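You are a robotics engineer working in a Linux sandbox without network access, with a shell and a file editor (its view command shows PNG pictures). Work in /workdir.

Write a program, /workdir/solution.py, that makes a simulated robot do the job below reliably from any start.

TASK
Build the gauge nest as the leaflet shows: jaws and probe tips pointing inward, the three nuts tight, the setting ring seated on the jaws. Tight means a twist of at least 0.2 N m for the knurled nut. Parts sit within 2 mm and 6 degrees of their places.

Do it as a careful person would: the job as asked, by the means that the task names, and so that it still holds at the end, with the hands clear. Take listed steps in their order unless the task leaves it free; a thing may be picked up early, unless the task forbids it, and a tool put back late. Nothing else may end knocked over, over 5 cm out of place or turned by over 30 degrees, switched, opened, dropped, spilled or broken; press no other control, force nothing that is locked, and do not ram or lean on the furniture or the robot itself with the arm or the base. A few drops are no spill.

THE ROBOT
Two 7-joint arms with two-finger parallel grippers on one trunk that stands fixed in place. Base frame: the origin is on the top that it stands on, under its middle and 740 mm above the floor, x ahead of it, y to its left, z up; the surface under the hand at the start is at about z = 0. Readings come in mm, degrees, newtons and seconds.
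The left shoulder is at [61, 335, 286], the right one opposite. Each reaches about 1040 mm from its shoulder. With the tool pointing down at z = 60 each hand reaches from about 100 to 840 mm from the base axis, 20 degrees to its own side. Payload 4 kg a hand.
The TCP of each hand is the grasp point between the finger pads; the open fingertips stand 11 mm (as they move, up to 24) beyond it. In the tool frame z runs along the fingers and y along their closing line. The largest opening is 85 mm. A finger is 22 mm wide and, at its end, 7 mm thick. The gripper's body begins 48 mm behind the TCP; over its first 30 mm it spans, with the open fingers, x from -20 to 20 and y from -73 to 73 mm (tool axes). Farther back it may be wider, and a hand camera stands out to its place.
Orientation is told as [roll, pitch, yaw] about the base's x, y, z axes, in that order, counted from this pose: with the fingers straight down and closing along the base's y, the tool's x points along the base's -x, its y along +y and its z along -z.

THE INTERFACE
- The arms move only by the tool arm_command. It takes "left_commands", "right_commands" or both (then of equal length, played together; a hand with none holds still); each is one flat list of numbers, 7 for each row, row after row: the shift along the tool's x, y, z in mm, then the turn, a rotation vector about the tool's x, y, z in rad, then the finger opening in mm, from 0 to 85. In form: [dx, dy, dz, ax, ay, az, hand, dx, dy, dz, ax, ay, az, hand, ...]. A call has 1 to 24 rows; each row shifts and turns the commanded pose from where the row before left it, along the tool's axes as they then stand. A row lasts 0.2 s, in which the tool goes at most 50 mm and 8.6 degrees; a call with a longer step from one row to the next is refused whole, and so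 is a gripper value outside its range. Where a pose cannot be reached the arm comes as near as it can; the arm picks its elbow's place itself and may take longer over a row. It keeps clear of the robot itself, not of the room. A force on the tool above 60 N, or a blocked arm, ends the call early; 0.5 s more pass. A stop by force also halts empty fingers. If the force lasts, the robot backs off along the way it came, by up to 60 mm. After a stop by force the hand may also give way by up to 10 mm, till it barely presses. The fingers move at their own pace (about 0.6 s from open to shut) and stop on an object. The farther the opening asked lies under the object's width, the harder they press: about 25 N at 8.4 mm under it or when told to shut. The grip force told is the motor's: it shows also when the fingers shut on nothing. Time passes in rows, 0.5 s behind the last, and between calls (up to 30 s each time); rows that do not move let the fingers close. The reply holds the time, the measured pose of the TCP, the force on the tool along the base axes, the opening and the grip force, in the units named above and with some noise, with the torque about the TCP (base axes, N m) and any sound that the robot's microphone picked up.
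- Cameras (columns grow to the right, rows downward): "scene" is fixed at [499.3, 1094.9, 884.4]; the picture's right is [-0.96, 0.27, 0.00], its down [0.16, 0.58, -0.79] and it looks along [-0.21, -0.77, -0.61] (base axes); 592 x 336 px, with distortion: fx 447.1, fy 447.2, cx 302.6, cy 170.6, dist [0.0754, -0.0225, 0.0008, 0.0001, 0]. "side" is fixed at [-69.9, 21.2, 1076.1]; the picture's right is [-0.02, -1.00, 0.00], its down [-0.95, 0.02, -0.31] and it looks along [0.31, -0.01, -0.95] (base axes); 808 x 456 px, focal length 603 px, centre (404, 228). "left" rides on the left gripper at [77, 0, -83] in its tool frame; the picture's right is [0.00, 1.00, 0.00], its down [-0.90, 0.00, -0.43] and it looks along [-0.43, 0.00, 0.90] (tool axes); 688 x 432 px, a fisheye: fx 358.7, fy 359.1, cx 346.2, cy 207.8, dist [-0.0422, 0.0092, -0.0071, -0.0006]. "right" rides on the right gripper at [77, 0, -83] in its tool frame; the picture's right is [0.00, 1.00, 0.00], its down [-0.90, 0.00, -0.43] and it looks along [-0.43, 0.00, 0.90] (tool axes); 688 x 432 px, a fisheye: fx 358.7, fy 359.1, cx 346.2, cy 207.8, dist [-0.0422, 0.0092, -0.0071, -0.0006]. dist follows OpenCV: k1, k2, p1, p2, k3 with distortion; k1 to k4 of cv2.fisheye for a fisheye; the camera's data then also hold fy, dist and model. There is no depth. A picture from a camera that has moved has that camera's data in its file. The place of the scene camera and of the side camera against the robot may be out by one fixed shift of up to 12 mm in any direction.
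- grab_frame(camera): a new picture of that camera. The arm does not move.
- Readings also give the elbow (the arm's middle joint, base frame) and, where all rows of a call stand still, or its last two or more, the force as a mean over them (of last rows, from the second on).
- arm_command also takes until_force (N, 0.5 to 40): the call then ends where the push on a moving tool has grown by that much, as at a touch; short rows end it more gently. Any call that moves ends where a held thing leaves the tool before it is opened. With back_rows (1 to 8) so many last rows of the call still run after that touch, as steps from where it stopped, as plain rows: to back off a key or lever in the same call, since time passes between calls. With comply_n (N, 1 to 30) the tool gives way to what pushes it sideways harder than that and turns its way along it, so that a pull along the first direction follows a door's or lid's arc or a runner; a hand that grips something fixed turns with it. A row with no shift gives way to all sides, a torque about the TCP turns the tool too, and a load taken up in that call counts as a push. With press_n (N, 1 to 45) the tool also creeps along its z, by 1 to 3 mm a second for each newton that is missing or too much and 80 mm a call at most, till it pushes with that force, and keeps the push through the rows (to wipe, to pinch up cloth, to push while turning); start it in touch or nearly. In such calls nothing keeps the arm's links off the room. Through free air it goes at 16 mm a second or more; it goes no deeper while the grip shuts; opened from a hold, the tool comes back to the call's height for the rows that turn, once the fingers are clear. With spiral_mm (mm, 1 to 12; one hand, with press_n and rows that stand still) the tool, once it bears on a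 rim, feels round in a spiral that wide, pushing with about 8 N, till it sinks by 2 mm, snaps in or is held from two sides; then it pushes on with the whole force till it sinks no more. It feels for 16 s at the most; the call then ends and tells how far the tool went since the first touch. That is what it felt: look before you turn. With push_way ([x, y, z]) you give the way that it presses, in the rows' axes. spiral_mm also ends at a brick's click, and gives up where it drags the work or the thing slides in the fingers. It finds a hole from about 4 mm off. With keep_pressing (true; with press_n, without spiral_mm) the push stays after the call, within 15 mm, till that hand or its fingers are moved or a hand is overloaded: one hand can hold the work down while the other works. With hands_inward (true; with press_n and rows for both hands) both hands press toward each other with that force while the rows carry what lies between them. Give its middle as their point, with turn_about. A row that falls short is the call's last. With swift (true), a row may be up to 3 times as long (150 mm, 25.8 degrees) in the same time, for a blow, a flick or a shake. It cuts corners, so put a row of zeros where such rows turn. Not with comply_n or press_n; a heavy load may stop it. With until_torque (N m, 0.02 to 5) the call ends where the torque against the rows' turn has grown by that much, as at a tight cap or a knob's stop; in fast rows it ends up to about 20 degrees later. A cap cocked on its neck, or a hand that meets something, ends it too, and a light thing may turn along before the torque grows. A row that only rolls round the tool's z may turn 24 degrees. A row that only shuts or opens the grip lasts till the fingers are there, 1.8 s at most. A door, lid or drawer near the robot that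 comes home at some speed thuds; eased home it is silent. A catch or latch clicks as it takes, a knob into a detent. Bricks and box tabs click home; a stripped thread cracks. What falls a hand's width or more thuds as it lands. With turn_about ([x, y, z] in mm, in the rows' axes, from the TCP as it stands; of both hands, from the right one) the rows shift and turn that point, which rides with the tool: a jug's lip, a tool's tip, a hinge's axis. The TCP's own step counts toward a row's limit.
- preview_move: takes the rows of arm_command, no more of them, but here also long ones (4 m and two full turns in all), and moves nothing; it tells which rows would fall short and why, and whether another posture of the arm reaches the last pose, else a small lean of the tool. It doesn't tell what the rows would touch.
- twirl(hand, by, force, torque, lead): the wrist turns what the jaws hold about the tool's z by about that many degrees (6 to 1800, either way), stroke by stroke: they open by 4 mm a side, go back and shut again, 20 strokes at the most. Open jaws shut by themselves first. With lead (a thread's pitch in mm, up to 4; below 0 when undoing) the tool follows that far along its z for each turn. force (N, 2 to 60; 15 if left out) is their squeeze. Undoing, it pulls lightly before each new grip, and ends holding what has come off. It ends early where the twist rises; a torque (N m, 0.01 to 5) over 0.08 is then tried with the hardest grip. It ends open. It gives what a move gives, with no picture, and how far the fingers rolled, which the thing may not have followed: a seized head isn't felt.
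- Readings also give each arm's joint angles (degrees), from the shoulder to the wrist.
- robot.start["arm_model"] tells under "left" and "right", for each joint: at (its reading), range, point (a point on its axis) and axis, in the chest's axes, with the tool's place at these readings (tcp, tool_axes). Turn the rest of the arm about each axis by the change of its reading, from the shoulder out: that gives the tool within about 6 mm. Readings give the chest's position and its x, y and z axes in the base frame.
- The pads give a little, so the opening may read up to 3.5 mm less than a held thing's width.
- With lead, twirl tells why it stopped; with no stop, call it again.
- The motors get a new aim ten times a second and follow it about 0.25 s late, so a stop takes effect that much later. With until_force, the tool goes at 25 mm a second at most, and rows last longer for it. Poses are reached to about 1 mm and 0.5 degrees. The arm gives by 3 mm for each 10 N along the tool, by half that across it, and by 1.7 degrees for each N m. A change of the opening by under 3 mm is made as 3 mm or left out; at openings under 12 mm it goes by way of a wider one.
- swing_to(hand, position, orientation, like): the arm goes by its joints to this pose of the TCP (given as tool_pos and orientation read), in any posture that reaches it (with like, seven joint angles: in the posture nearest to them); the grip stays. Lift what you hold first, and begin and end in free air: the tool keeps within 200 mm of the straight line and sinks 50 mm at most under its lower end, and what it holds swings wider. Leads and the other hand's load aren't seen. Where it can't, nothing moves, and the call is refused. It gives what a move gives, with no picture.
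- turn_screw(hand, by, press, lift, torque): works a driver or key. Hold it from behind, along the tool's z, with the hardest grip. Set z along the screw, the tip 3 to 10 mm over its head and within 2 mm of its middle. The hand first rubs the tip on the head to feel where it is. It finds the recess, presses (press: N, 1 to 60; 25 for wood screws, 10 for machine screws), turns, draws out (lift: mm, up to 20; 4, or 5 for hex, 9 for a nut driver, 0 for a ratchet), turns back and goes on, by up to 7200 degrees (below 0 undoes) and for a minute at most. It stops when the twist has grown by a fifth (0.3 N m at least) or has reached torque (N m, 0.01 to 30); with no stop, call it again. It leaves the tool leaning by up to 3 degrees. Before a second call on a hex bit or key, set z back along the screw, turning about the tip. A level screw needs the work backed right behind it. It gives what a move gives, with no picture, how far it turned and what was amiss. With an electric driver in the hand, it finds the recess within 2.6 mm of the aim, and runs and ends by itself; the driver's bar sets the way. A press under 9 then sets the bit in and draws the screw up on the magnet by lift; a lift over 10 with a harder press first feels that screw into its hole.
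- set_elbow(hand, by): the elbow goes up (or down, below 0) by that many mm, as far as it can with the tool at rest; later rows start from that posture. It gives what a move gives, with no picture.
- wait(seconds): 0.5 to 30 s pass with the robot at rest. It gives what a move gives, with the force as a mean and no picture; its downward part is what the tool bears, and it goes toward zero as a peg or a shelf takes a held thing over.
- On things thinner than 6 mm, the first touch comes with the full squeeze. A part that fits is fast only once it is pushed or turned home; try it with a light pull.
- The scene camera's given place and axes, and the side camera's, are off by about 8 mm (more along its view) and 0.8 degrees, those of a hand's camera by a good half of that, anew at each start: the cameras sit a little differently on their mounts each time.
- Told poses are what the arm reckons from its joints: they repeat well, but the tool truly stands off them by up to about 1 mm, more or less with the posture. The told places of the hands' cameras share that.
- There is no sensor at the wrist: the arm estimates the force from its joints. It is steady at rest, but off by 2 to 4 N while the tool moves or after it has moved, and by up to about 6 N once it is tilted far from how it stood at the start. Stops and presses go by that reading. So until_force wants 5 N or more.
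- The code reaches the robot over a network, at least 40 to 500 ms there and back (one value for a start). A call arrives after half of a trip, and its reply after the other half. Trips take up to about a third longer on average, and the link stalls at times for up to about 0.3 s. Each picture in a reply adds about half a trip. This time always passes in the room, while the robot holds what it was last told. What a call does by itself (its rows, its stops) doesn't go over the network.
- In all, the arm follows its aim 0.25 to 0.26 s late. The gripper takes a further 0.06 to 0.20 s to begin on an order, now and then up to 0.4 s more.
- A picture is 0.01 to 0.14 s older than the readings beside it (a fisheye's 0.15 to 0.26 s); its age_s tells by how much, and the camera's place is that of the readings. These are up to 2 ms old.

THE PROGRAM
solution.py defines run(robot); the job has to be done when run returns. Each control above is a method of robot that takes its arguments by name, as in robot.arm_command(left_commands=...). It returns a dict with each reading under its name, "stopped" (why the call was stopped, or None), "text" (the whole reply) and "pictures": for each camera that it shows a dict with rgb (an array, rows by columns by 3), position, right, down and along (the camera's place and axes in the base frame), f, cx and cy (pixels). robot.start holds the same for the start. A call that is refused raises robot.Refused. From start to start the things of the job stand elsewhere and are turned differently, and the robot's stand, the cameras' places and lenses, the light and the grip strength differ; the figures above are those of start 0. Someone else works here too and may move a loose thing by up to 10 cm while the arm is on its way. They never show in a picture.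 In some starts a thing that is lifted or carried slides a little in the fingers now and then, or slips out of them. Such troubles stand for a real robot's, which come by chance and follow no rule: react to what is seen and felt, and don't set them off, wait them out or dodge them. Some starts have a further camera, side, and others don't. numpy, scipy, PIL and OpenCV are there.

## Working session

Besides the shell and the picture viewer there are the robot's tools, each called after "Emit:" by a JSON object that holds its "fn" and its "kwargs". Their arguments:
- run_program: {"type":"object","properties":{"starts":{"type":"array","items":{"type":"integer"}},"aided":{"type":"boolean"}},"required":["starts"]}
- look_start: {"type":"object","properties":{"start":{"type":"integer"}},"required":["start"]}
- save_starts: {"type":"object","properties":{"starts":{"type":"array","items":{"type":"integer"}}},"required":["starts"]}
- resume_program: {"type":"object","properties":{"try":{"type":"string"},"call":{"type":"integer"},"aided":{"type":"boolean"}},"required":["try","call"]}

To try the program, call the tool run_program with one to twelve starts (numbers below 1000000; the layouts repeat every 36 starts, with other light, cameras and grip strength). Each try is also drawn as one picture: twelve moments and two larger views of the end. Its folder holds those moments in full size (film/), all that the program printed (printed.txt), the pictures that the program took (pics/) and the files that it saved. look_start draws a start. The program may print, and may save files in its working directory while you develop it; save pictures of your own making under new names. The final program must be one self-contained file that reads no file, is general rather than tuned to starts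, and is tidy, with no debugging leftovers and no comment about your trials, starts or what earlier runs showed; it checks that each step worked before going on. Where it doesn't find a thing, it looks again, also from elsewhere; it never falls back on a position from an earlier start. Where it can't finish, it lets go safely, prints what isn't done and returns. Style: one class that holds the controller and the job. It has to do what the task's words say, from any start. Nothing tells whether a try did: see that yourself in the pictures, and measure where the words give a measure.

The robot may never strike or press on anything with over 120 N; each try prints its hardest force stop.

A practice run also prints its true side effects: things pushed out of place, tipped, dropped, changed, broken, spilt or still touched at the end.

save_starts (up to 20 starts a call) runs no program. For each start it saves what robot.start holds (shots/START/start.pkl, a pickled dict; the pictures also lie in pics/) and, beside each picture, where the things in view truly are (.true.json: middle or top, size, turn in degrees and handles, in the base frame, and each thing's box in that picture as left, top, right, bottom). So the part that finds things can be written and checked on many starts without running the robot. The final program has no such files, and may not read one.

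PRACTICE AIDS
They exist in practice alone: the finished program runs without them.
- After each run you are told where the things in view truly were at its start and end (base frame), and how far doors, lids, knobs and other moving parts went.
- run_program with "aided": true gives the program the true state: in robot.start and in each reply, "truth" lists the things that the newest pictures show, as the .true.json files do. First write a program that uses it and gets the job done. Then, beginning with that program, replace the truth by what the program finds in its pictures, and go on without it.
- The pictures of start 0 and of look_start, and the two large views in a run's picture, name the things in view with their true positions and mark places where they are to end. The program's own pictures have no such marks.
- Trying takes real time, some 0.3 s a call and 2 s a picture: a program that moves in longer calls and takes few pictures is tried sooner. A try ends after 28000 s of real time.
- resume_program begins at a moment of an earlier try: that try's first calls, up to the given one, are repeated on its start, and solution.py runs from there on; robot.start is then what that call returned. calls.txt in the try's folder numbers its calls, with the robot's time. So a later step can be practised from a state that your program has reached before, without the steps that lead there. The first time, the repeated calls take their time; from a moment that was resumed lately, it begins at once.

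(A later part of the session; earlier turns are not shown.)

```bash
cd /workdir && ls . src dev && wc -l src/*.py && cat src/a_head.py src/b_shape0.py src/b_shape1.py
```

```text
.:
dev
pics
runs
shots
solution.py
src
start0
v

dev:
base.py
build.py
cam.py
env.py
h1.py
h2.py
layouts.json
lib0.py
mfit.py
mont.py
shapes_p.py
summ.py
t1.py
t2.py
t3.py
t4.py
t5.py
t6.py
t7.py
t8.py
t9.py
x1.pkl
x_cam.pkl
x_tool.pkl

src:
a_head.py
b_shape0.py
b_shape1.py
c_vision.py
d_arm.py
e_room.py
f_find.py
g_motion.py
   77 src/a_head.py
   61 src/b_shape0.py
  134 src/b_shape1.py
  170 src/c_vision.py
  133 src/d_arm.py
   59 src/e_room.py
  206 src/f_find.py
  272 src/g_motion.py
 1112 total
"""Builds the gauge nest: jaws, nuts, cradles, probes and the setting ring, in the leaflet's order.

Lengths are in mm and poses are 4 x 4 matrices, in the base frame unless a name says otherwise.
The hand cameras are calibrated on the nest plate; parts are found by colour and located by
fitting edge models; arm postures are planned against a model of the bench.
"""
import heapq
import itertools
from types import SimpleNamespace as Record

import cv2
import numpy as np
from scipy.spatial import ConvexHull
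from scipy.spatial.transform import Rotation

HANDS = ('left', 'right')
X, Y, Z = np.eye(3)


# ---------------------------------------------------------------- poses

def shift(x=0.0, y=0.0, z=0.0):
    pose = np.eye(4)
    pose[:3, 3] = x, y, z
    return pose


def turn(axis, degrees):
    pose = np.eye(4)
    pose[:3, :3] = cv2.Rodrigues(np.asarray(axis, float) * np.radians(degrees))[0]
    return pose


def nudge(six):
    """The pose of a shift (mm) and a rotation vector (degrees)."""
    return shift(*six[:3]) @ turn(six[3:], 1.0)


def inverse(pose):
    out = np.eye(4)
    out[:3, :3] = pose[:3, :3].T
    out[:3, 3] = -pose[:3, :3].T @ pose[:3, 3]
    return out


def carry(pose, points):
    return np.asarray(points, float) @ pose[:3, :3].T + pose[:3, 3]


def rotation_between(a, b):
    """Rotation vector (degrees, in a's axes) that takes pose a to pose b."""
    return np.degrees(Rotation.from_matrix(a[:3, :3].T @ b[:3, :3]).as_rotvec())


def angle_between(a, b):
    return float(np.linalg.norm(rotation_between(a, b)))


def distance(a, b):
    return float(np.linalg.norm(a[:3, 3] - b[:3, 3]))


def heading(pose):
    return float(np.degrees(np.arctan2(pose[1, 0], pose[0, 0])))


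def unit(v):
    return v / np.maximum(np.linalg.norm(v, axis=-1, keepdims=True), 1e-9)


def ramp(values, zero, one):
    return np.clip((values - zero) / (one - zero), 0, 1)


DOWN = turn(Y, 180)          # the tool pointing straight down, at orientation [0, 0, 0]


# ---------------------------------------------------------------- shapes

def new_shape():
    return Record(points=np.zeros((0, 3)), tangents=np.zeros((0, 3)), rods=[], solids=[], corners=[])


def add_edges(shape, points, tangents):
    shape.points = np.vstack([shape.points, points])
    shape.tangents = np.vstack([shape.tangents, np.broadcast_to(tangents, np.shape(points))])


def spaced(length, gap):
    count = max(1, round(length / gap + 0.01))
    return (np.arange(count) + 0.5) / count


def add_line(shape, a, b, gap=2.0):
    a, b = np.array(a, float), np.array(b, float)
    add_edges(shape, a + spaced(np.linalg.norm(b - a), gap)[:, None] * (b - a), unit(b - a))


def add_loop(shape, corners, gap=2.0):
    for a, b in zip(corners, np.roll(corners, -1, 0)):
        add_line(shape, a, b, gap)


def circle(centre, axis, radius, shares):
    first = Y if abs(axis[0]) > 0.5 else X
    angle = 2 * np.pi * np.asarray(shares)[:, None]
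    spokes = np.cos(angle) * first + np.sin(angle) * np.cross(axis, first)
    return np.asarray(centre, float) + radius * spokes, np.cross(axis, spokes)


def add_circle(shape, centre, axis, radius, gap=1.5):
    add_edges(shape, *circle(centre, axis, radius, spaced(2 * np.pi * radius, gap)))


def box_corners(xs, ys, zs):
    return np.array(list(itertools.product(xs, ys, zs)), float)


def solid_of(corners, inset=0.15):
    """The planes of the corners' convex hull, set in a little so that it does not hide its own edges."""
    planes = ConvexHull(corners).equations
    return planes[np.unique(planes.round(5), axis=0, return_index=True)[1]] + [0, 0, 0, inset]


def add_solid(shape, corners):
    shape.solids.append(solid_of(corners))
    shape.corners.append(np.asarray(corners, float))


def add_rod(shape, start, axis, radius, length, gap=1.5, ends=(0, 1)):
    start = np.array(start, float)
    shape.rods.append((start, axis, radius, spaced(length, gap) * length))
    for end in ends:
        add_circle(shape, start + end * length * axis, axis, radius, gap)
    add_solid(shape, np.vstack([circle(start + end * length * axis, axis, radius, np.arange(20) / 20)[0]
                                for end in (0, 1)]))


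# The plate's frame lies on the bench under its middle, with x through a stud. A part's x points inward
# when it is fitted, and its frame lies under its middle (a probe's on its axis).
PLATE_RADIUS, PLATE_TOP = 107.6, 12.0
STUD_CIRCLE, STUD_TOP, DOWEL_CIRCLE, PIN_TOP = 64.0, 35.0, 36.0, 21.0
CRADLE_CIRCLE, CRADLE_HOLES = 78.0, 9.0
JAW_CIRCLE, JAW_STEP, JAW_WALL = 52.4, 14.0, 23.0
PROBE_LEVEL = 27.2


def rim_shape():
    shape = new_shape()
    for z in (0, PLATE_TOP - 0.2):
        add_circle(shape, (0, 0, z), Z, PLATE_RADIUS, 4)
    add_solid(shape, np.vstack([circle((0, 0, z), Z, PLATE_RADIUS, np.arange(48) / 48)[0]
                                for z in (0, PLATE_TOP - 0.2)]))
    return shape


def plate_shape():
    shape = rim_shape()
    add_loop(shape, np.array([(x, y, PLATE_TOP) for x, y in ((8, 20), (-8, 20), (-8, -20), (8, -20))]), 1.0)
    for angle in (0, 120, 240):
        spoke = turn(Z, angle)[:3, 0]
        for radius in (DOWEL_CIRCLE, -CRADLE_CIRCLE - CRADLE_HOLES, -CRADLE_CIRCLE + CRADLE_HOLES):
            add_rod(shape, radius * spoke + PLATE_TOP * Z, Z, 2.45, 6.5, 1.0, ends=(0,))
        add_solid(shape, np.vstack([circle(STUD_CIRCLE * spoke + z * Z, Z, 3.2, np.arange(8) / 8)[0]
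                                    for z in (PLATE_TOP, STUD_TOP)]))
    for side in (-1, 1):
        add_line(shape, (side * 127.7, -11.8, 4), (side * 127.7, 11.8, 4))
        for y in (-11.8, 11.8):
            add_line(shape, (side * 109, y, 4), (side * 127.7, y, 4))
        add_solid(shape, box_corners((side * 100, side * 127.7), (-11.8, 11.8), (0, 4)))
        add_solid(shape, box_corners((side * 113, side * 123), (-5, 5), (0, 9)))
    return shape


def jaw_shape():
    shape, half, end = new_shape(), 10.85, 24.45
    wall = [(11.9, JAW_STEP), (11.9, 19), (8.85, JAW_WALL), (3.35, JAW_WALL), (3.35, JAW_STEP)]
    profile = [(-end, 0), (end, 0), (end, JAW_STEP - 0.2)] + wall + [(-end, JAW_STEP - 0.2)]
    for y in (-half, half):
        add_loop(shape, np.array([(x, y, z) for x, z in profile]))
    for x, z in profile:
        add_line(shape, (x, -half, z), (x, half, z))
    add_solid(shape, box_corners((-end, end), (-half, half), (0, JAW_STEP - 0.2)))
    add_solid(shape, [(x, y, z) for x, z in wall[1:4] + [(3.35, 0), (11.9, 0)] for y in (-half, half)])
    for radius, hole in ((STUD_CIRCLE, 3.5), (DOWEL_CIRCLE, 2.85)):
        for z in (0, JAW_STEP - 0.2):
            add_circle(shape, (JAW_CIRCLE - radius, 0, z), Z, hole, 0.8)
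    return shape


def nut_shape():
    shape = new_shape()
    add_rod(shape, (0, 0, 3), Z, 12.6, 10, ends=(0,))
    add_rod(shape, (0, 0, 0), Z, 8.5, 3, ends=(0,))
    add_circle(shape, (0, 0, 13.8), Z, 12.1)
    add_circle(shape, (0, 0, 14), Z, 4.9, 1.0)
    return shape


def cradle_shape():
    shape, half, end, inner, floor = new_shape(), 11.8, 22.85, 14.85, 12.0
    post = [(half, 35.2), (7.3, 35.2), (4.3, 31.3), (4.3, 23.3)]
    fork = post + [(-y, z) for y, z in post[::-1]]
    for side in (-1, 1):
        add_loop(shape, np.array([(side * end, y, z) for y, z in fork + [(-half, 0), (half, 0)]]))
        add_loop(shape, np.array([(side * inner, y, z) for y, z in fork + [(-half, floor), (half, floor)]]))
        for y, z in fork:
            add_line(shape, (side * inner, y, z), (side * end, y, z))
        add_line(shape, (-end, side * half, 0), (end, side * half, 0))
        add_line(shape, (-inner, side * half, floor), (inner, side * half, floor))
        for z in (0, floor):
            add_circle(shape, (side * CRADLE_HOLES, 0, z), Z, 2.95, 0.8)
        add_solid(shape, box_corners((side * inner, side * end), (-half, half), (0, 23.3)))
        for flank in (-1, 1):
            add_solid(shape, [(side * x, flank * y, z) for x in (inner, end)
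                              for y, z in post[:3] + [(4.3, 0), (half, 0)]])
    add_solid(shape, box_corners((-end, end), (-half, half), (0, floor)))
    return shape


def probe_shape():
    shape = new_shape()
    for start, end, radius, ends in ((-35.6, -26.5, 5.4, (0, 1)), (-26.5, -13.5, 3.75, ()),
                                     (-13.5, 13.5, 6.9, (0, 1)), (13.5, 25.7, 3.75, (1,)), (25.7, 33.2, 2.0, (1,))):
        add_rod(shape, (start, 0, 0), X, radius, end - start, ends=ends)
    return shape


def ring_shape():
    shape = new_shape()
    for z in (0, 26):
        for radius in (39.3, 30.6):
            add_circle(shape, (0, 0, z), Z, radius, 3)
    shape.rods.append((np.zeros(3), Z, 40.0, spaced(26, 3) * 26))
    for k in range(12):
        add_solid(shape, np.vstack([circle((0, 0, z), Z, radius, np.array([k, k + 1]) / 12)[0]
                                    for z in (0, 26) for radius in (39.3, 31.6)]))
    return shape


PLATE_RIM, PLATE = rim_shape(), plate_shape()
SHAPES = {'jaw': jaw_shape(), 'nut': nut_shape(), 'cradle': cradle_shape(), 'probe': probe_shape(),
          'ring': ring_shape()}


def seats_of(kind):
    """The places of this kind of part in the plate's frame."""
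    if kind == 'ring':
        return [shift(z=PLATE_TOP + JAW_STEP)]
    first, radius, level = {'jaw': (0, JAW_CIRCLE, 0), 'nut': (0, STUD_CIRCLE, JAW_STEP),
                            'cradle': (60, CRADLE_CIRCLE, 0), 'probe': (60, CRADLE_CIRCLE, PROBE_LEVEL)}[kind]
    return [turn(Z, first + 120 * k) @ shift(radius, 0, PLATE_TOP + level) @ turn(Z, 180) for k in range(3)]


# ---------------------------------------------------------------- the gripper, in tool axes

def tip_reach(opening):
    """How far the fingertips stand beyond the TCP."""
    return float(np.interp(opening, [0, 14, 26, 40, 60, 72, 85], [24.1, 24.0, 23.8, 22.5, 18.8, 15.5, 10.7]))


def finger_screens(opening):
    """Solids that cover the gripper, as far as its camera sees it."""
    half, tip, solids = opening / 2, tip_reach(opening), []
    for side in (-1, 1):
        solids.append(solid_of(box_corners((-11.7, 11.7), (side * (half + 0.3), side * (half + 8)), (tip - 40, tip + 1))))
        solids.append(solid_of(box_corners((-10, 10), (side * (half + 5), side * (half + 17)), (tip - 45, tip - 5))))
        solids.append(solid_of(box_corners((-23, 23), (side * (half - 2), side * (half + 34)), (-90, tip - 36))))
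    solids.append(solid_of(box_corners((-26, 26), (-60, 60), (-90, -38))))
    return solids
```

```bash
cd /workdir && cat src/c_vision.py src/d_arm.py src/e_room.py
```

```text
# ---------------------------------------------------------------- pictures

def make_view(picture):
    """A picture with its camera; pose takes camera axes (right, down, along) to the base frame."""
    u, _, vt = np.linalg.svd(np.array([picture['right'], picture['down'], picture['along']], float).T)
    pose = shift(*picture['position'])
    pose[:3, :3] = u @ vt
    light = 255 * (np.asarray(picture['rgb'], np.float32) / 255) ** 1.4
    return Record(image=cv2.GaussianBlur(light, (0, 0), 0.7), clipped=light.max(2) > 250, pose=pose,
                  focal=np.array([picture['f'], picture.get('fy', picture['f'])]),
                  centre=np.array([picture['cx'], picture['cy']]),
                  dist=np.array(picture.get('dist', [0.0] * 5)), fisheye=picture.get('model') == 'fisheye', screens=[])


def lens_gain(view, t):
    k, t2 = view.dist, t * t
    return 1 + t2 * (k[0] + t2 * (k[1] + (t2 * (k[2] + t2 * k[3]) if view.fisheye else 0)))


def pixels(view, q):
    """Pixels of points given in the camera's axes; what the lens cannot see lands far outside."""
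    r = np.maximum(np.hypot(q[..., 0], q[..., 1]), 1e-9)
    angle = np.arctan2(r, q[..., 2])
    t = angle if view.fisheye else np.tan(np.minimum(angle, 1.0))
    radius = np.where(angle < (1.2 if view.fisheye else 0.85), t * lens_gain(view, t), 9.0)
    return q[..., :2] * (radius / r)[..., None] * view.focal + view.centre


def project(view, points):
    return pixels(view, carry(inverse(view.pose), points))


def on_level(view, px, z):
    """Where the rays of these pixels meet the level z."""
    m = (np.asarray(px, float) - view.centre) / view.focal
    t = radius = np.maximum(np.linalg.norm(m, axis=-1), 1e-9)
    for _ in range(6):
        t = radius / lens_gain(view, np.minimum(t, 1.3))
    angle = t if view.fisheye else np.arctan(t)
    ray = np.concatenate([m * (np.sin(angle) / radius)[..., None], np.cos(angle)[..., None]], -1)
    ray = ray @ view.pose[:3, :3].T
    return view.pose[:3, 3] + ray * ((z - view.pose[2, 3]) / np.minimum(ray[..., 2], -1e-3))[..., None]


def in_picture(view, px, margin=4):
    height, width = view.image.shape[:2]
    inside = (px >= margin).all(-1) & (px[..., 0] < width - margin) & (px[..., 1] < height - margin)
    if view.fisheye:
        inside &= np.linalg.norm((px - view.centre) / view.focal, axis=-1) < 0.93
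    return inside


def sample(image, px):
    flat = np.asarray(px, np.float32).reshape(-1, 2)
    padded = np.pad(flat, ((0, -len(flat) % 512 + 512), (0, 0))).reshape(-1, 512, 2)
    values = cv2.remap(image, padded, None, cv2.INTER_LINEAR, borderMode=cv2.BORDER_REPLICATE)
    return values.reshape(-1, *image.shape[2:])[:len(flat)].reshape(px.shape[:-1] + image.shape[2:])


def hidden(points, eye, solids):
    """Which points a convex solid hides from the eye."""
    out = np.zeros(len(points), bool)
    for solid in solids:
        depth = points @ solid[:, :3].T + solid[:, 3]
        slope = (eye @ solid[:, :3].T + solid[:, 3]) - depth
        cross = -depth / np.where(np.abs(slope) < 1e-9, 1e-9, slope)
        enter = np.where(slope < 0, cross, 0.0).max(1)
        leave = np.where(slope >= 0, cross, 1.0).min(1)
        out |= np.maximum(enter, 0.0) < np.minimum(leave, 1.0)
    return out


def moved_solids(pose, solids):
    back = inverse(pose)
    return [solid @ back for solid in solids]


def contour(shape, eye):
    """Points and directions on the shape's edges and on the flanks of its round rods, seen from eye."""
    points, tangents = [shape.points], [shape.tangents]
    for start, axis, radius, stations in shape.rods:
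        across = eye - start - axis * ((eye - start) @ axis)
        lean = min(radius / max(np.linalg.norm(across), 1e-6), 1.0)
        across = unit(across)
        for side in (-1, 1):
            flank = radius * (lean * across + side * np.sqrt(1 - lean ** 2) * np.cross(axis, across))
            points.append(start + flank + stations[:, None] * axis)
            tangents.append(np.tile(axis, (len(stations), 1)))
    return np.vstack(points), np.vstack(tangents)


def seen_edges(view, shape, pose):
    """The visible contour of a shape at a pose: indices, points, pixels and pixel normals."""
    to_camera = inverse(view.pose) @ pose
    eye = inverse(to_camera)[:3, 3]
    points, tangents = contour(shape, eye)
    q = carry(to_camera, points)
    px = pixels(view, q)
    along = pixels(view, q + 0.1 * tangents @ to_camera[:3, :3].T) - px
    scale = 0.1 * view.focal[0] / np.linalg.norm(q, axis=1)
    index = np.flatnonzero(in_picture(view, px) & (np.linalg.norm(along, axis=1) > 0.25 * scale))
    own = np.count_nonzero(~hidden(points, eye, shape.solids))
    index = index[~hidden(points[index], eye, shape.solids)]
    index = index[~hidden(carry(pose, points[index]), view.pose[:3, 3], view.screens)]
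    return Record(index=index, points=points[index], px=px[index], share=len(index) / max(own, 1),
                  normals=unit(along[index])[:, ::-1] * [1, -1])


def match_edges(view, px, normals, reach):
    """For each pixel: how far along its normal the best image edge lies, and how strong that is."""
    steps = np.arange(-reach - 1.0, reach + 1.01, 0.5)
    sideways = normals[:, ::-1] * [1, -1]
    line = px[:, None] + steps[None, :, None] * normals[:, None]
    profile = sum(sample(view.image, line + k * sideways[:, None]) for k in (-1.2, 0, 1.2)) / 3
    slope = np.linalg.norm(profile[:, 2:] - profile[:, :-2], axis=2)
    slope *= 80 / (12 + profile.mean((1, 2)))[:, None]
    before, here, after = slope[:, :-2], slope[:, 1:-1], slope[:, 2:]
    steps = steps[2:-2]
    worth = np.sqrt(here) * np.exp(-0.5 * (steps / (0.7 * reach)) ** 2) * (here >= before) * (here >= after)
    rows, best = np.arange(len(px)), worth.argmax(1)
    a, b, c = before[rows, best], here[rows, best], after[rows, best]
    offset = steps[best] + 0.25 * np.clip((a - c) / np.minimum(a - 2 * b + c, -1e-6), -1, 1)
    return offset, np.where(worth[rows, best] > 0, b, 0.0)


def edge_support(view, shape, pose):
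    """The share of a shape's visible edges that the picture bears out."""
    edges = seen_edges(view, shape, pose)
    if len(edges.px) < 12:
        return 0.0
    offset, strength = match_edges(view, edges.px, edges.normals, 2)
    return float(np.mean(ramp(strength, 2, 10) * (np.abs(offset) < 1.2)))


def fit_edges(scene, spread, reaches=(6, 4, 3, 2, 2)):
    """Fits parameters so that model edges fall on image edges.

    scene(x) lists (view, shape, pose); x starts at zero, and spread says how far it is expected to go.
    Gives x, and the share of the visible model edges that the pictures bear out.
    """
    x, weak = np.zeros(len(spread)), 1.0 / np.square(spread)
    support = 0.0
    for reach in reaches:
        sights = scene(x)
        edges = [seen_edges(*sight) for sight in sights]
        if sum(len(e.px) for e in edges) < 12:
            return x, 0.0

        def drift(sights_now):
            out = []
            for (view, shape, pose), e in zip(sights_now, edges):
                to_camera = inverse(view.pose) @ pose
                points = contour(shape, inverse(to_camera)[:3, 3])[0][e.index]
                out.append(((pixels(view, carry(to_camera, points)) - e.px) * e.normals).sum(1))
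            return np.concatenate(out)

        matches = [match_edges(sight[0], e.px, e.normals, reach) for sight, e in zip(sights, edges) if len(e.px)]
        offset, strength = (np.concatenate(part) for part in zip(*matches))
        jacobian = np.column_stack([drift(scene(x + 1e-3 * d)) / 1e-3 for d in np.eye(len(x))])
        trust = ramp(strength, 2, 10)
        step = np.zeros(len(x))
        for width in (0.6, 0.4, 0.3, 0.25):
            weight = trust / (1 + ((offset - jacobian @ step) / (width * reach)) ** 2) ** 2
            normal = jacobian.T @ (jacobian * weight[:, None]) + np.diag(weak)
            step = np.linalg.solve(normal, jacobian.T @ (weight * offset) - weak * x)
        x = x + step
        support = float(np.mean(trust * (np.abs(offset - jacobian @ step) < 1.0)))
    return x, support


# ---------------------------------------------------------------- arms

def joint_frames(arm, joints):
    """For rows of joint angles: the motion of each link from the model's own posture (n x 7 x 4 x 4)."""
    angles = np.radians(np.atleast_2d(joints) - arm.at)
    spins = Rotation.from_rotvec((angles[..., None] * arm.axes).reshape(-1, 3)).as_matrix().reshape(-1, 7, 3, 3)
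    frames = np.zeros((len(angles), 7, 4, 4))
    frames[..., :3, :3], frames[..., 3, 3] = spins, 1
    frames[..., :3, 3] = arm.points - (spins @ arm.points[..., None])[..., 0]
    for k in range(1, 7):
        frames[:, k] = frames[:, k - 1] @ frames[:, k]
    return frames


def joint_places(arm, frames):
    return (frames[..., :3, :3] @ arm.points[..., None])[..., 0] + frames[..., :3, 3]


def make_arm(model, chest, tool):
    """The arm's joints, told at the posture where all angles are zero and it stands straight up."""
    told = Record(at=np.array(model['at']), axes=unit(np.array(model['axis'])), tool=tool,
                  points=np.array(model['point']) + chest)
    frames = joint_frames(told, np.zeros(7))[0]
    points = joint_places(told, frames)
    axes = (frames[:, :3, :3] @ told.axes[..., None])[..., 0]
    arm = Record(at=np.zeros(7), axes=axes, points=points, tool=frames[6] @ tool, limits=np.array(model['range']),
                 signs=np.sign(axes[np.arange(7), [2, 1, 2, 1, 2, 1, 2]]),
                 shoulder=np.array([*points[0, :2], points[1, 2]]),
                 upper=points[3, 2] - points[1, 2], fore=points[5, 2] - points[3, 2])
    arm.wrist = carry(inverse(arm.tool), points[5])
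    return arm


def tool_at(arm, joints):
    return joint_frames(arm, joints)[:, 6] @ arm.tool


def settle(arm, joints, goals, rounds=4):
    """The postures next to these that put the tool at the goals, and whether they do."""
    for _ in range(rounds):
        frames = joint_frames(arm, joints)
        tools = frames[:, 6] @ arm.tool
        twist = Rotation.from_matrix(goals[..., :3, :3] @ tools[:, :3, :3].transpose(0, 2, 1)).as_rotvec()
        error = np.hstack([goals[..., :3, 3] - tools[:, :3, 3], 200 * twist])
        axes = (frames[..., :3, :3] @ arm.axes[..., None])[..., 0]
        jacobian = np.concatenate([np.cross(axes, tools[:, None, :3, 3] - joint_places(arm, frames)), 200 * axes], 2)
        gram = jacobian.transpose(0, 2, 1) @ jacobian + 25 * np.eye(6)
        joints = joints + np.degrees(jacobian @ np.linalg.solve(gram, error[..., None]))[..., 0]
    return joints, np.linalg.norm(error, axis=1) < 1.0


def joint_room(arm, joints):
    """Degrees left to the nearest joint limit; the elbow's count fourfold, as the reach hangs on them."""
    return (np.minimum(joints - arm.limits[:, 0], arm.limits[:, 1] - joints) * [1, 1, 1, 4, 1, 1, 1]).min(-1)


def postures(arm, tool, swivels=(0, -15, 15, -30, 30, -50, 50)):
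    """Elbow-up postures that reach a tool pose, and how far each swivels the elbow from straight up."""
    line = carry(tool, arm.wrist) - arm.shoulder
    span = np.linalg.norm(line)
    bend = np.degrees(np.arccos(np.clip((span ** 2 - arm.upper ** 2 - arm.fore ** 2) / (2 * arm.upper * arm.fore), -1, 1)))
    if not 14 < bend < arm.limits[3, 1]:
        return np.zeros((0, 7)), np.zeros(0)
    ahead, along = line / span, (arm.upper ** 2 - arm.fore ** 2 + span ** 2) / (2 * span)
    up, found = unit(Z - ahead * ahead[2]), []
    for swivel in swivels:
        upper = along * ahead + np.sqrt(arm.upper ** 2 - along ** 2) * (turn(ahead, swivel)[:3, :3] @ up)
        sign = 1 if upper[:2] @ line[:2] > 0 else -1
        pan = np.degrees(np.arctan2(sign * upper[1], sign * upper[0]))
        lean = sign * np.degrees(np.arccos(upper[2] / arm.upper))
        frame = turn(Z, pan) @ turn(Y, lean)
        fore = frame[:3, :3].T @ (line - upper)
        roll = np.degrees(np.arctan2(fore[1], fore[0]))
        rest = ((frame @ turn(Z, roll) @ turn(Y, bend))[:3, :3].T @ tool[:3, :3]) @ arm.tool[:3, :3].T
        for side in (1, -1):
            wrist = np.degrees([np.arctan2(side * rest[1, 2], side * rest[0, 2]), side * np.arccos(np.clip(rest[2, 2], -1, 1)),
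                                np.arctan2(side * rest[2, 1], -side * rest[2, 0])])
            if abs(wrist[0]) < 125:
                found.append([*(np.array([pan, lean, roll, bend, *wrist]) * arm.signs), swivel])
    found = np.array(found)
    joints, reached = settle(arm, found[:, :7], tool)
    good = reached & (joint_room(arm, joints) > 3)
    return joints[good], found[good, 7]


# Balls (x, y, z, radius) that cover the hand with its camera and the wrist, in tool axes.
HAND_BALLS = np.array([(0, 0, -88, 42), (0, 0, -125, 46), (0, 0, -165, 48), (0, 0, -205, 48), (0, 0, -245, 50),
                       (0, 0, -280, 52), (86, 0, -98, 30), (55, 0, -120, 24), (55, -26, -162, 28),
                       (55, 26, -162, 28), (0, -38, -66, 27), (0, 38, -66, 27)], float)


def body_balls(arm, joints, opening, load=0):
    """Centres (n x m x 3) and radii of balls that cover the arm, and how many of the first belong to the hand.

    With no opening the fingers are left out; load is the radius of a part between them.
    """
    hand = HAND_BALLS
    if opening is not None:
        half, tip = opening / 2, tip_reach(opening)
        fingers = [(0, side * y, z, r) for side in (-1, 1)
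                   for y, z, r in ((half + 4, tip - 10, 13), (half + 8, tip - 28, 14), (half + 15, tip - 50, 23))]
        hand = np.vstack([hand, fingers, (0, 0, tip - 10, load)])
    frames = joint_frames(arm, joints)
    places, tools = joint_places(arm, frames), frames[:, 6] @ arm.tool
    shares = np.linspace(0, 1, 8)[:, None]
    centres = [hand[:, :3] @ tools[:, :3, :3].transpose(0, 2, 1) + tools[:, None, :3, 3],
               places[:, None, 5] + shares[:-1] * (places[:, None, 3] - places[:, None, 5]),
               places[:, None, 3] + shares[:-1] * (places[:, None, 1] - places[:, None, 3])]
    radii = [hand[:, 3], [58, 52, 48, 48, 48, 50, 56], [70, 60, 54, 54, 54, 54, 60]]
    return np.concatenate(centres, 1), np.concatenate(radii), len(hand)


def off_segment(points, a, b):
    a, line = np.asarray(a, float), np.asarray(b, float) - a
    share = np.clip(((points - a) * line).sum(-1) / (line * line).sum(-1), 0, 1)
    return np.linalg.norm(points - a - share[..., None] * line, axis=-1)


def off_solid(points, solid):
    """A lower bound of the distance from a convex solid; below zero inside it."""
    return (points @ solid[:, :3].T + solid[:, 3]).max(-1)


TRUNK_BAR = solid_of(box_corners((-120, 78), (-29, 29), (85, 120)), 0)
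TRUNK_FOOT = solid_of(np.vstack([circle((0, 0, z), Z, 52, np.arange(12) / 12)[0] for z in (-5, 90)]), 0)


def off_trunk(points):
    mast = off_segment(points, (-10, 0, 110), (-175, 0, 890)) - 22
    head = off_segment(points, (-172, -60, 896), (-172, 60, 896)) - 60
    return np.minimum.reduce([mast, head, off_solid(points, TRUNK_BAR), off_solid(points, TRUNK_FOOT)])


# ---------------------------------------------------------------- the bench, as a map of heights

CELL, MAP_CORNER, MAP_SIZE = 2.0, np.array([-120.0, -1400.0]), (480, 1200)
SPREADS = np.array([0, 1, 2, 3, 4, 5, 6, 8, 10, 12, 14, 17, 20, 23, 26, 30, 34, 38, 43, 50])
MAP_POINTS = np.dstack([np.indices(MAP_SIZE).transpose(1, 2, 0) * CELL + MAP_CORNER, np.zeros(MAP_SIZE)])


def cells_of(points):
    cells = np.clip(np.round((points[..., :2] - MAP_CORNER) / CELL).astype(int), 0, np.array(MAP_SIZE) - 1)
    return cells[..., 0], cells[..., 1]


def paint(heights, shape, pose):
    """Raises the map to the top of each of the shape's solids."""
    for corners in sorted((carry(pose, c) for c in shape.corners), key=lambda c: c[:, 2].max()):
        outline = cv2.convexHull(np.round(16 * (corners[:, 1::-1] - MAP_CORNER[::-1]) / CELL).astype(np.int32))
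        cv2.fillConvexPoly(heights, outline, int(np.ceil(corners[:, 2].max())), shift=4)


def square(side):
    return np.ones((int(side / CELL) | 1,) * 2, np.uint8)


def bench_extent(bare, shoulders):
    """The least and greatest x and y to which the bench is known to reach; walls may stand right behind."""
    solid = cv2.morphologyEx(bare.astype(np.uint8), cv2.MORPH_OPEN, square(30))
    known = np.vstack([MAP_POINTS[solid > 0], shoulders - 110, shoulders + 110, (640, 0, 0)])
    return known[:, :2].min(0), known[:, :2].max(0)


def unknown_heights(clear, extent):
    """Safe heights for all that is not known to be clear: small things are low, large ones lean back."""
    x, y, taken = MAP_POINTS[..., 0], MAP_POINTS[..., 1], (~clear).astype(np.uint8)
    taken = cv2.morphologyEx(taken, cv2.MORPH_OPEN, square(8))
    low = np.minimum(24 + 1.5 * CELL * cv2.distanceTransform(taken, cv2.DIST_L2, 3), 75)
    large = cv2.dilate(cv2.morphologyEx(taken, cv2.MORPH_OPEN, square(130)), square(30)) & taken
    foot = np.maximum.accumulate(np.where(large, 130, np.maximum(x, 130)), axis=0)
    heights = taken * np.where(large & (x > 130), np.minimum(8 + 2.1 * (x - foot), 280), low)
    return np.where((y < extent[0][1]) | (y > extent[1][1]) | (x > extent[1][0]), 2000, heights).astype(np.int16)


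def relief_of(heights):
    """For each cell, the greatest height within each of the SPREADS."""
    kernels = [cv2.getStructuringElement(kind, (3, 3)) for kind in (cv2.MORPH_CROSS, cv2.MORPH_RECT)]
    layers = []
    for spread in range(SPREADS[-1] + 1):
        if spread in SPREADS:
            layers.append(heights)
        heights = cv2.dilate(heights, kernels[spread % 2])
    return cv2.merge(layers)


def off_relief(relief, points):
    """Distance of points from all that stands on the bench, and from the bench itself."""
    aside = np.r_[0, SPREADS[:-1] + 0.5] * CELL
    above = np.maximum(points[..., 2:] - relief[cells_of(points)], 0)
    return np.minimum(np.hypot(aside, above).min(-1), SPREADS[-1] * CELL)
```

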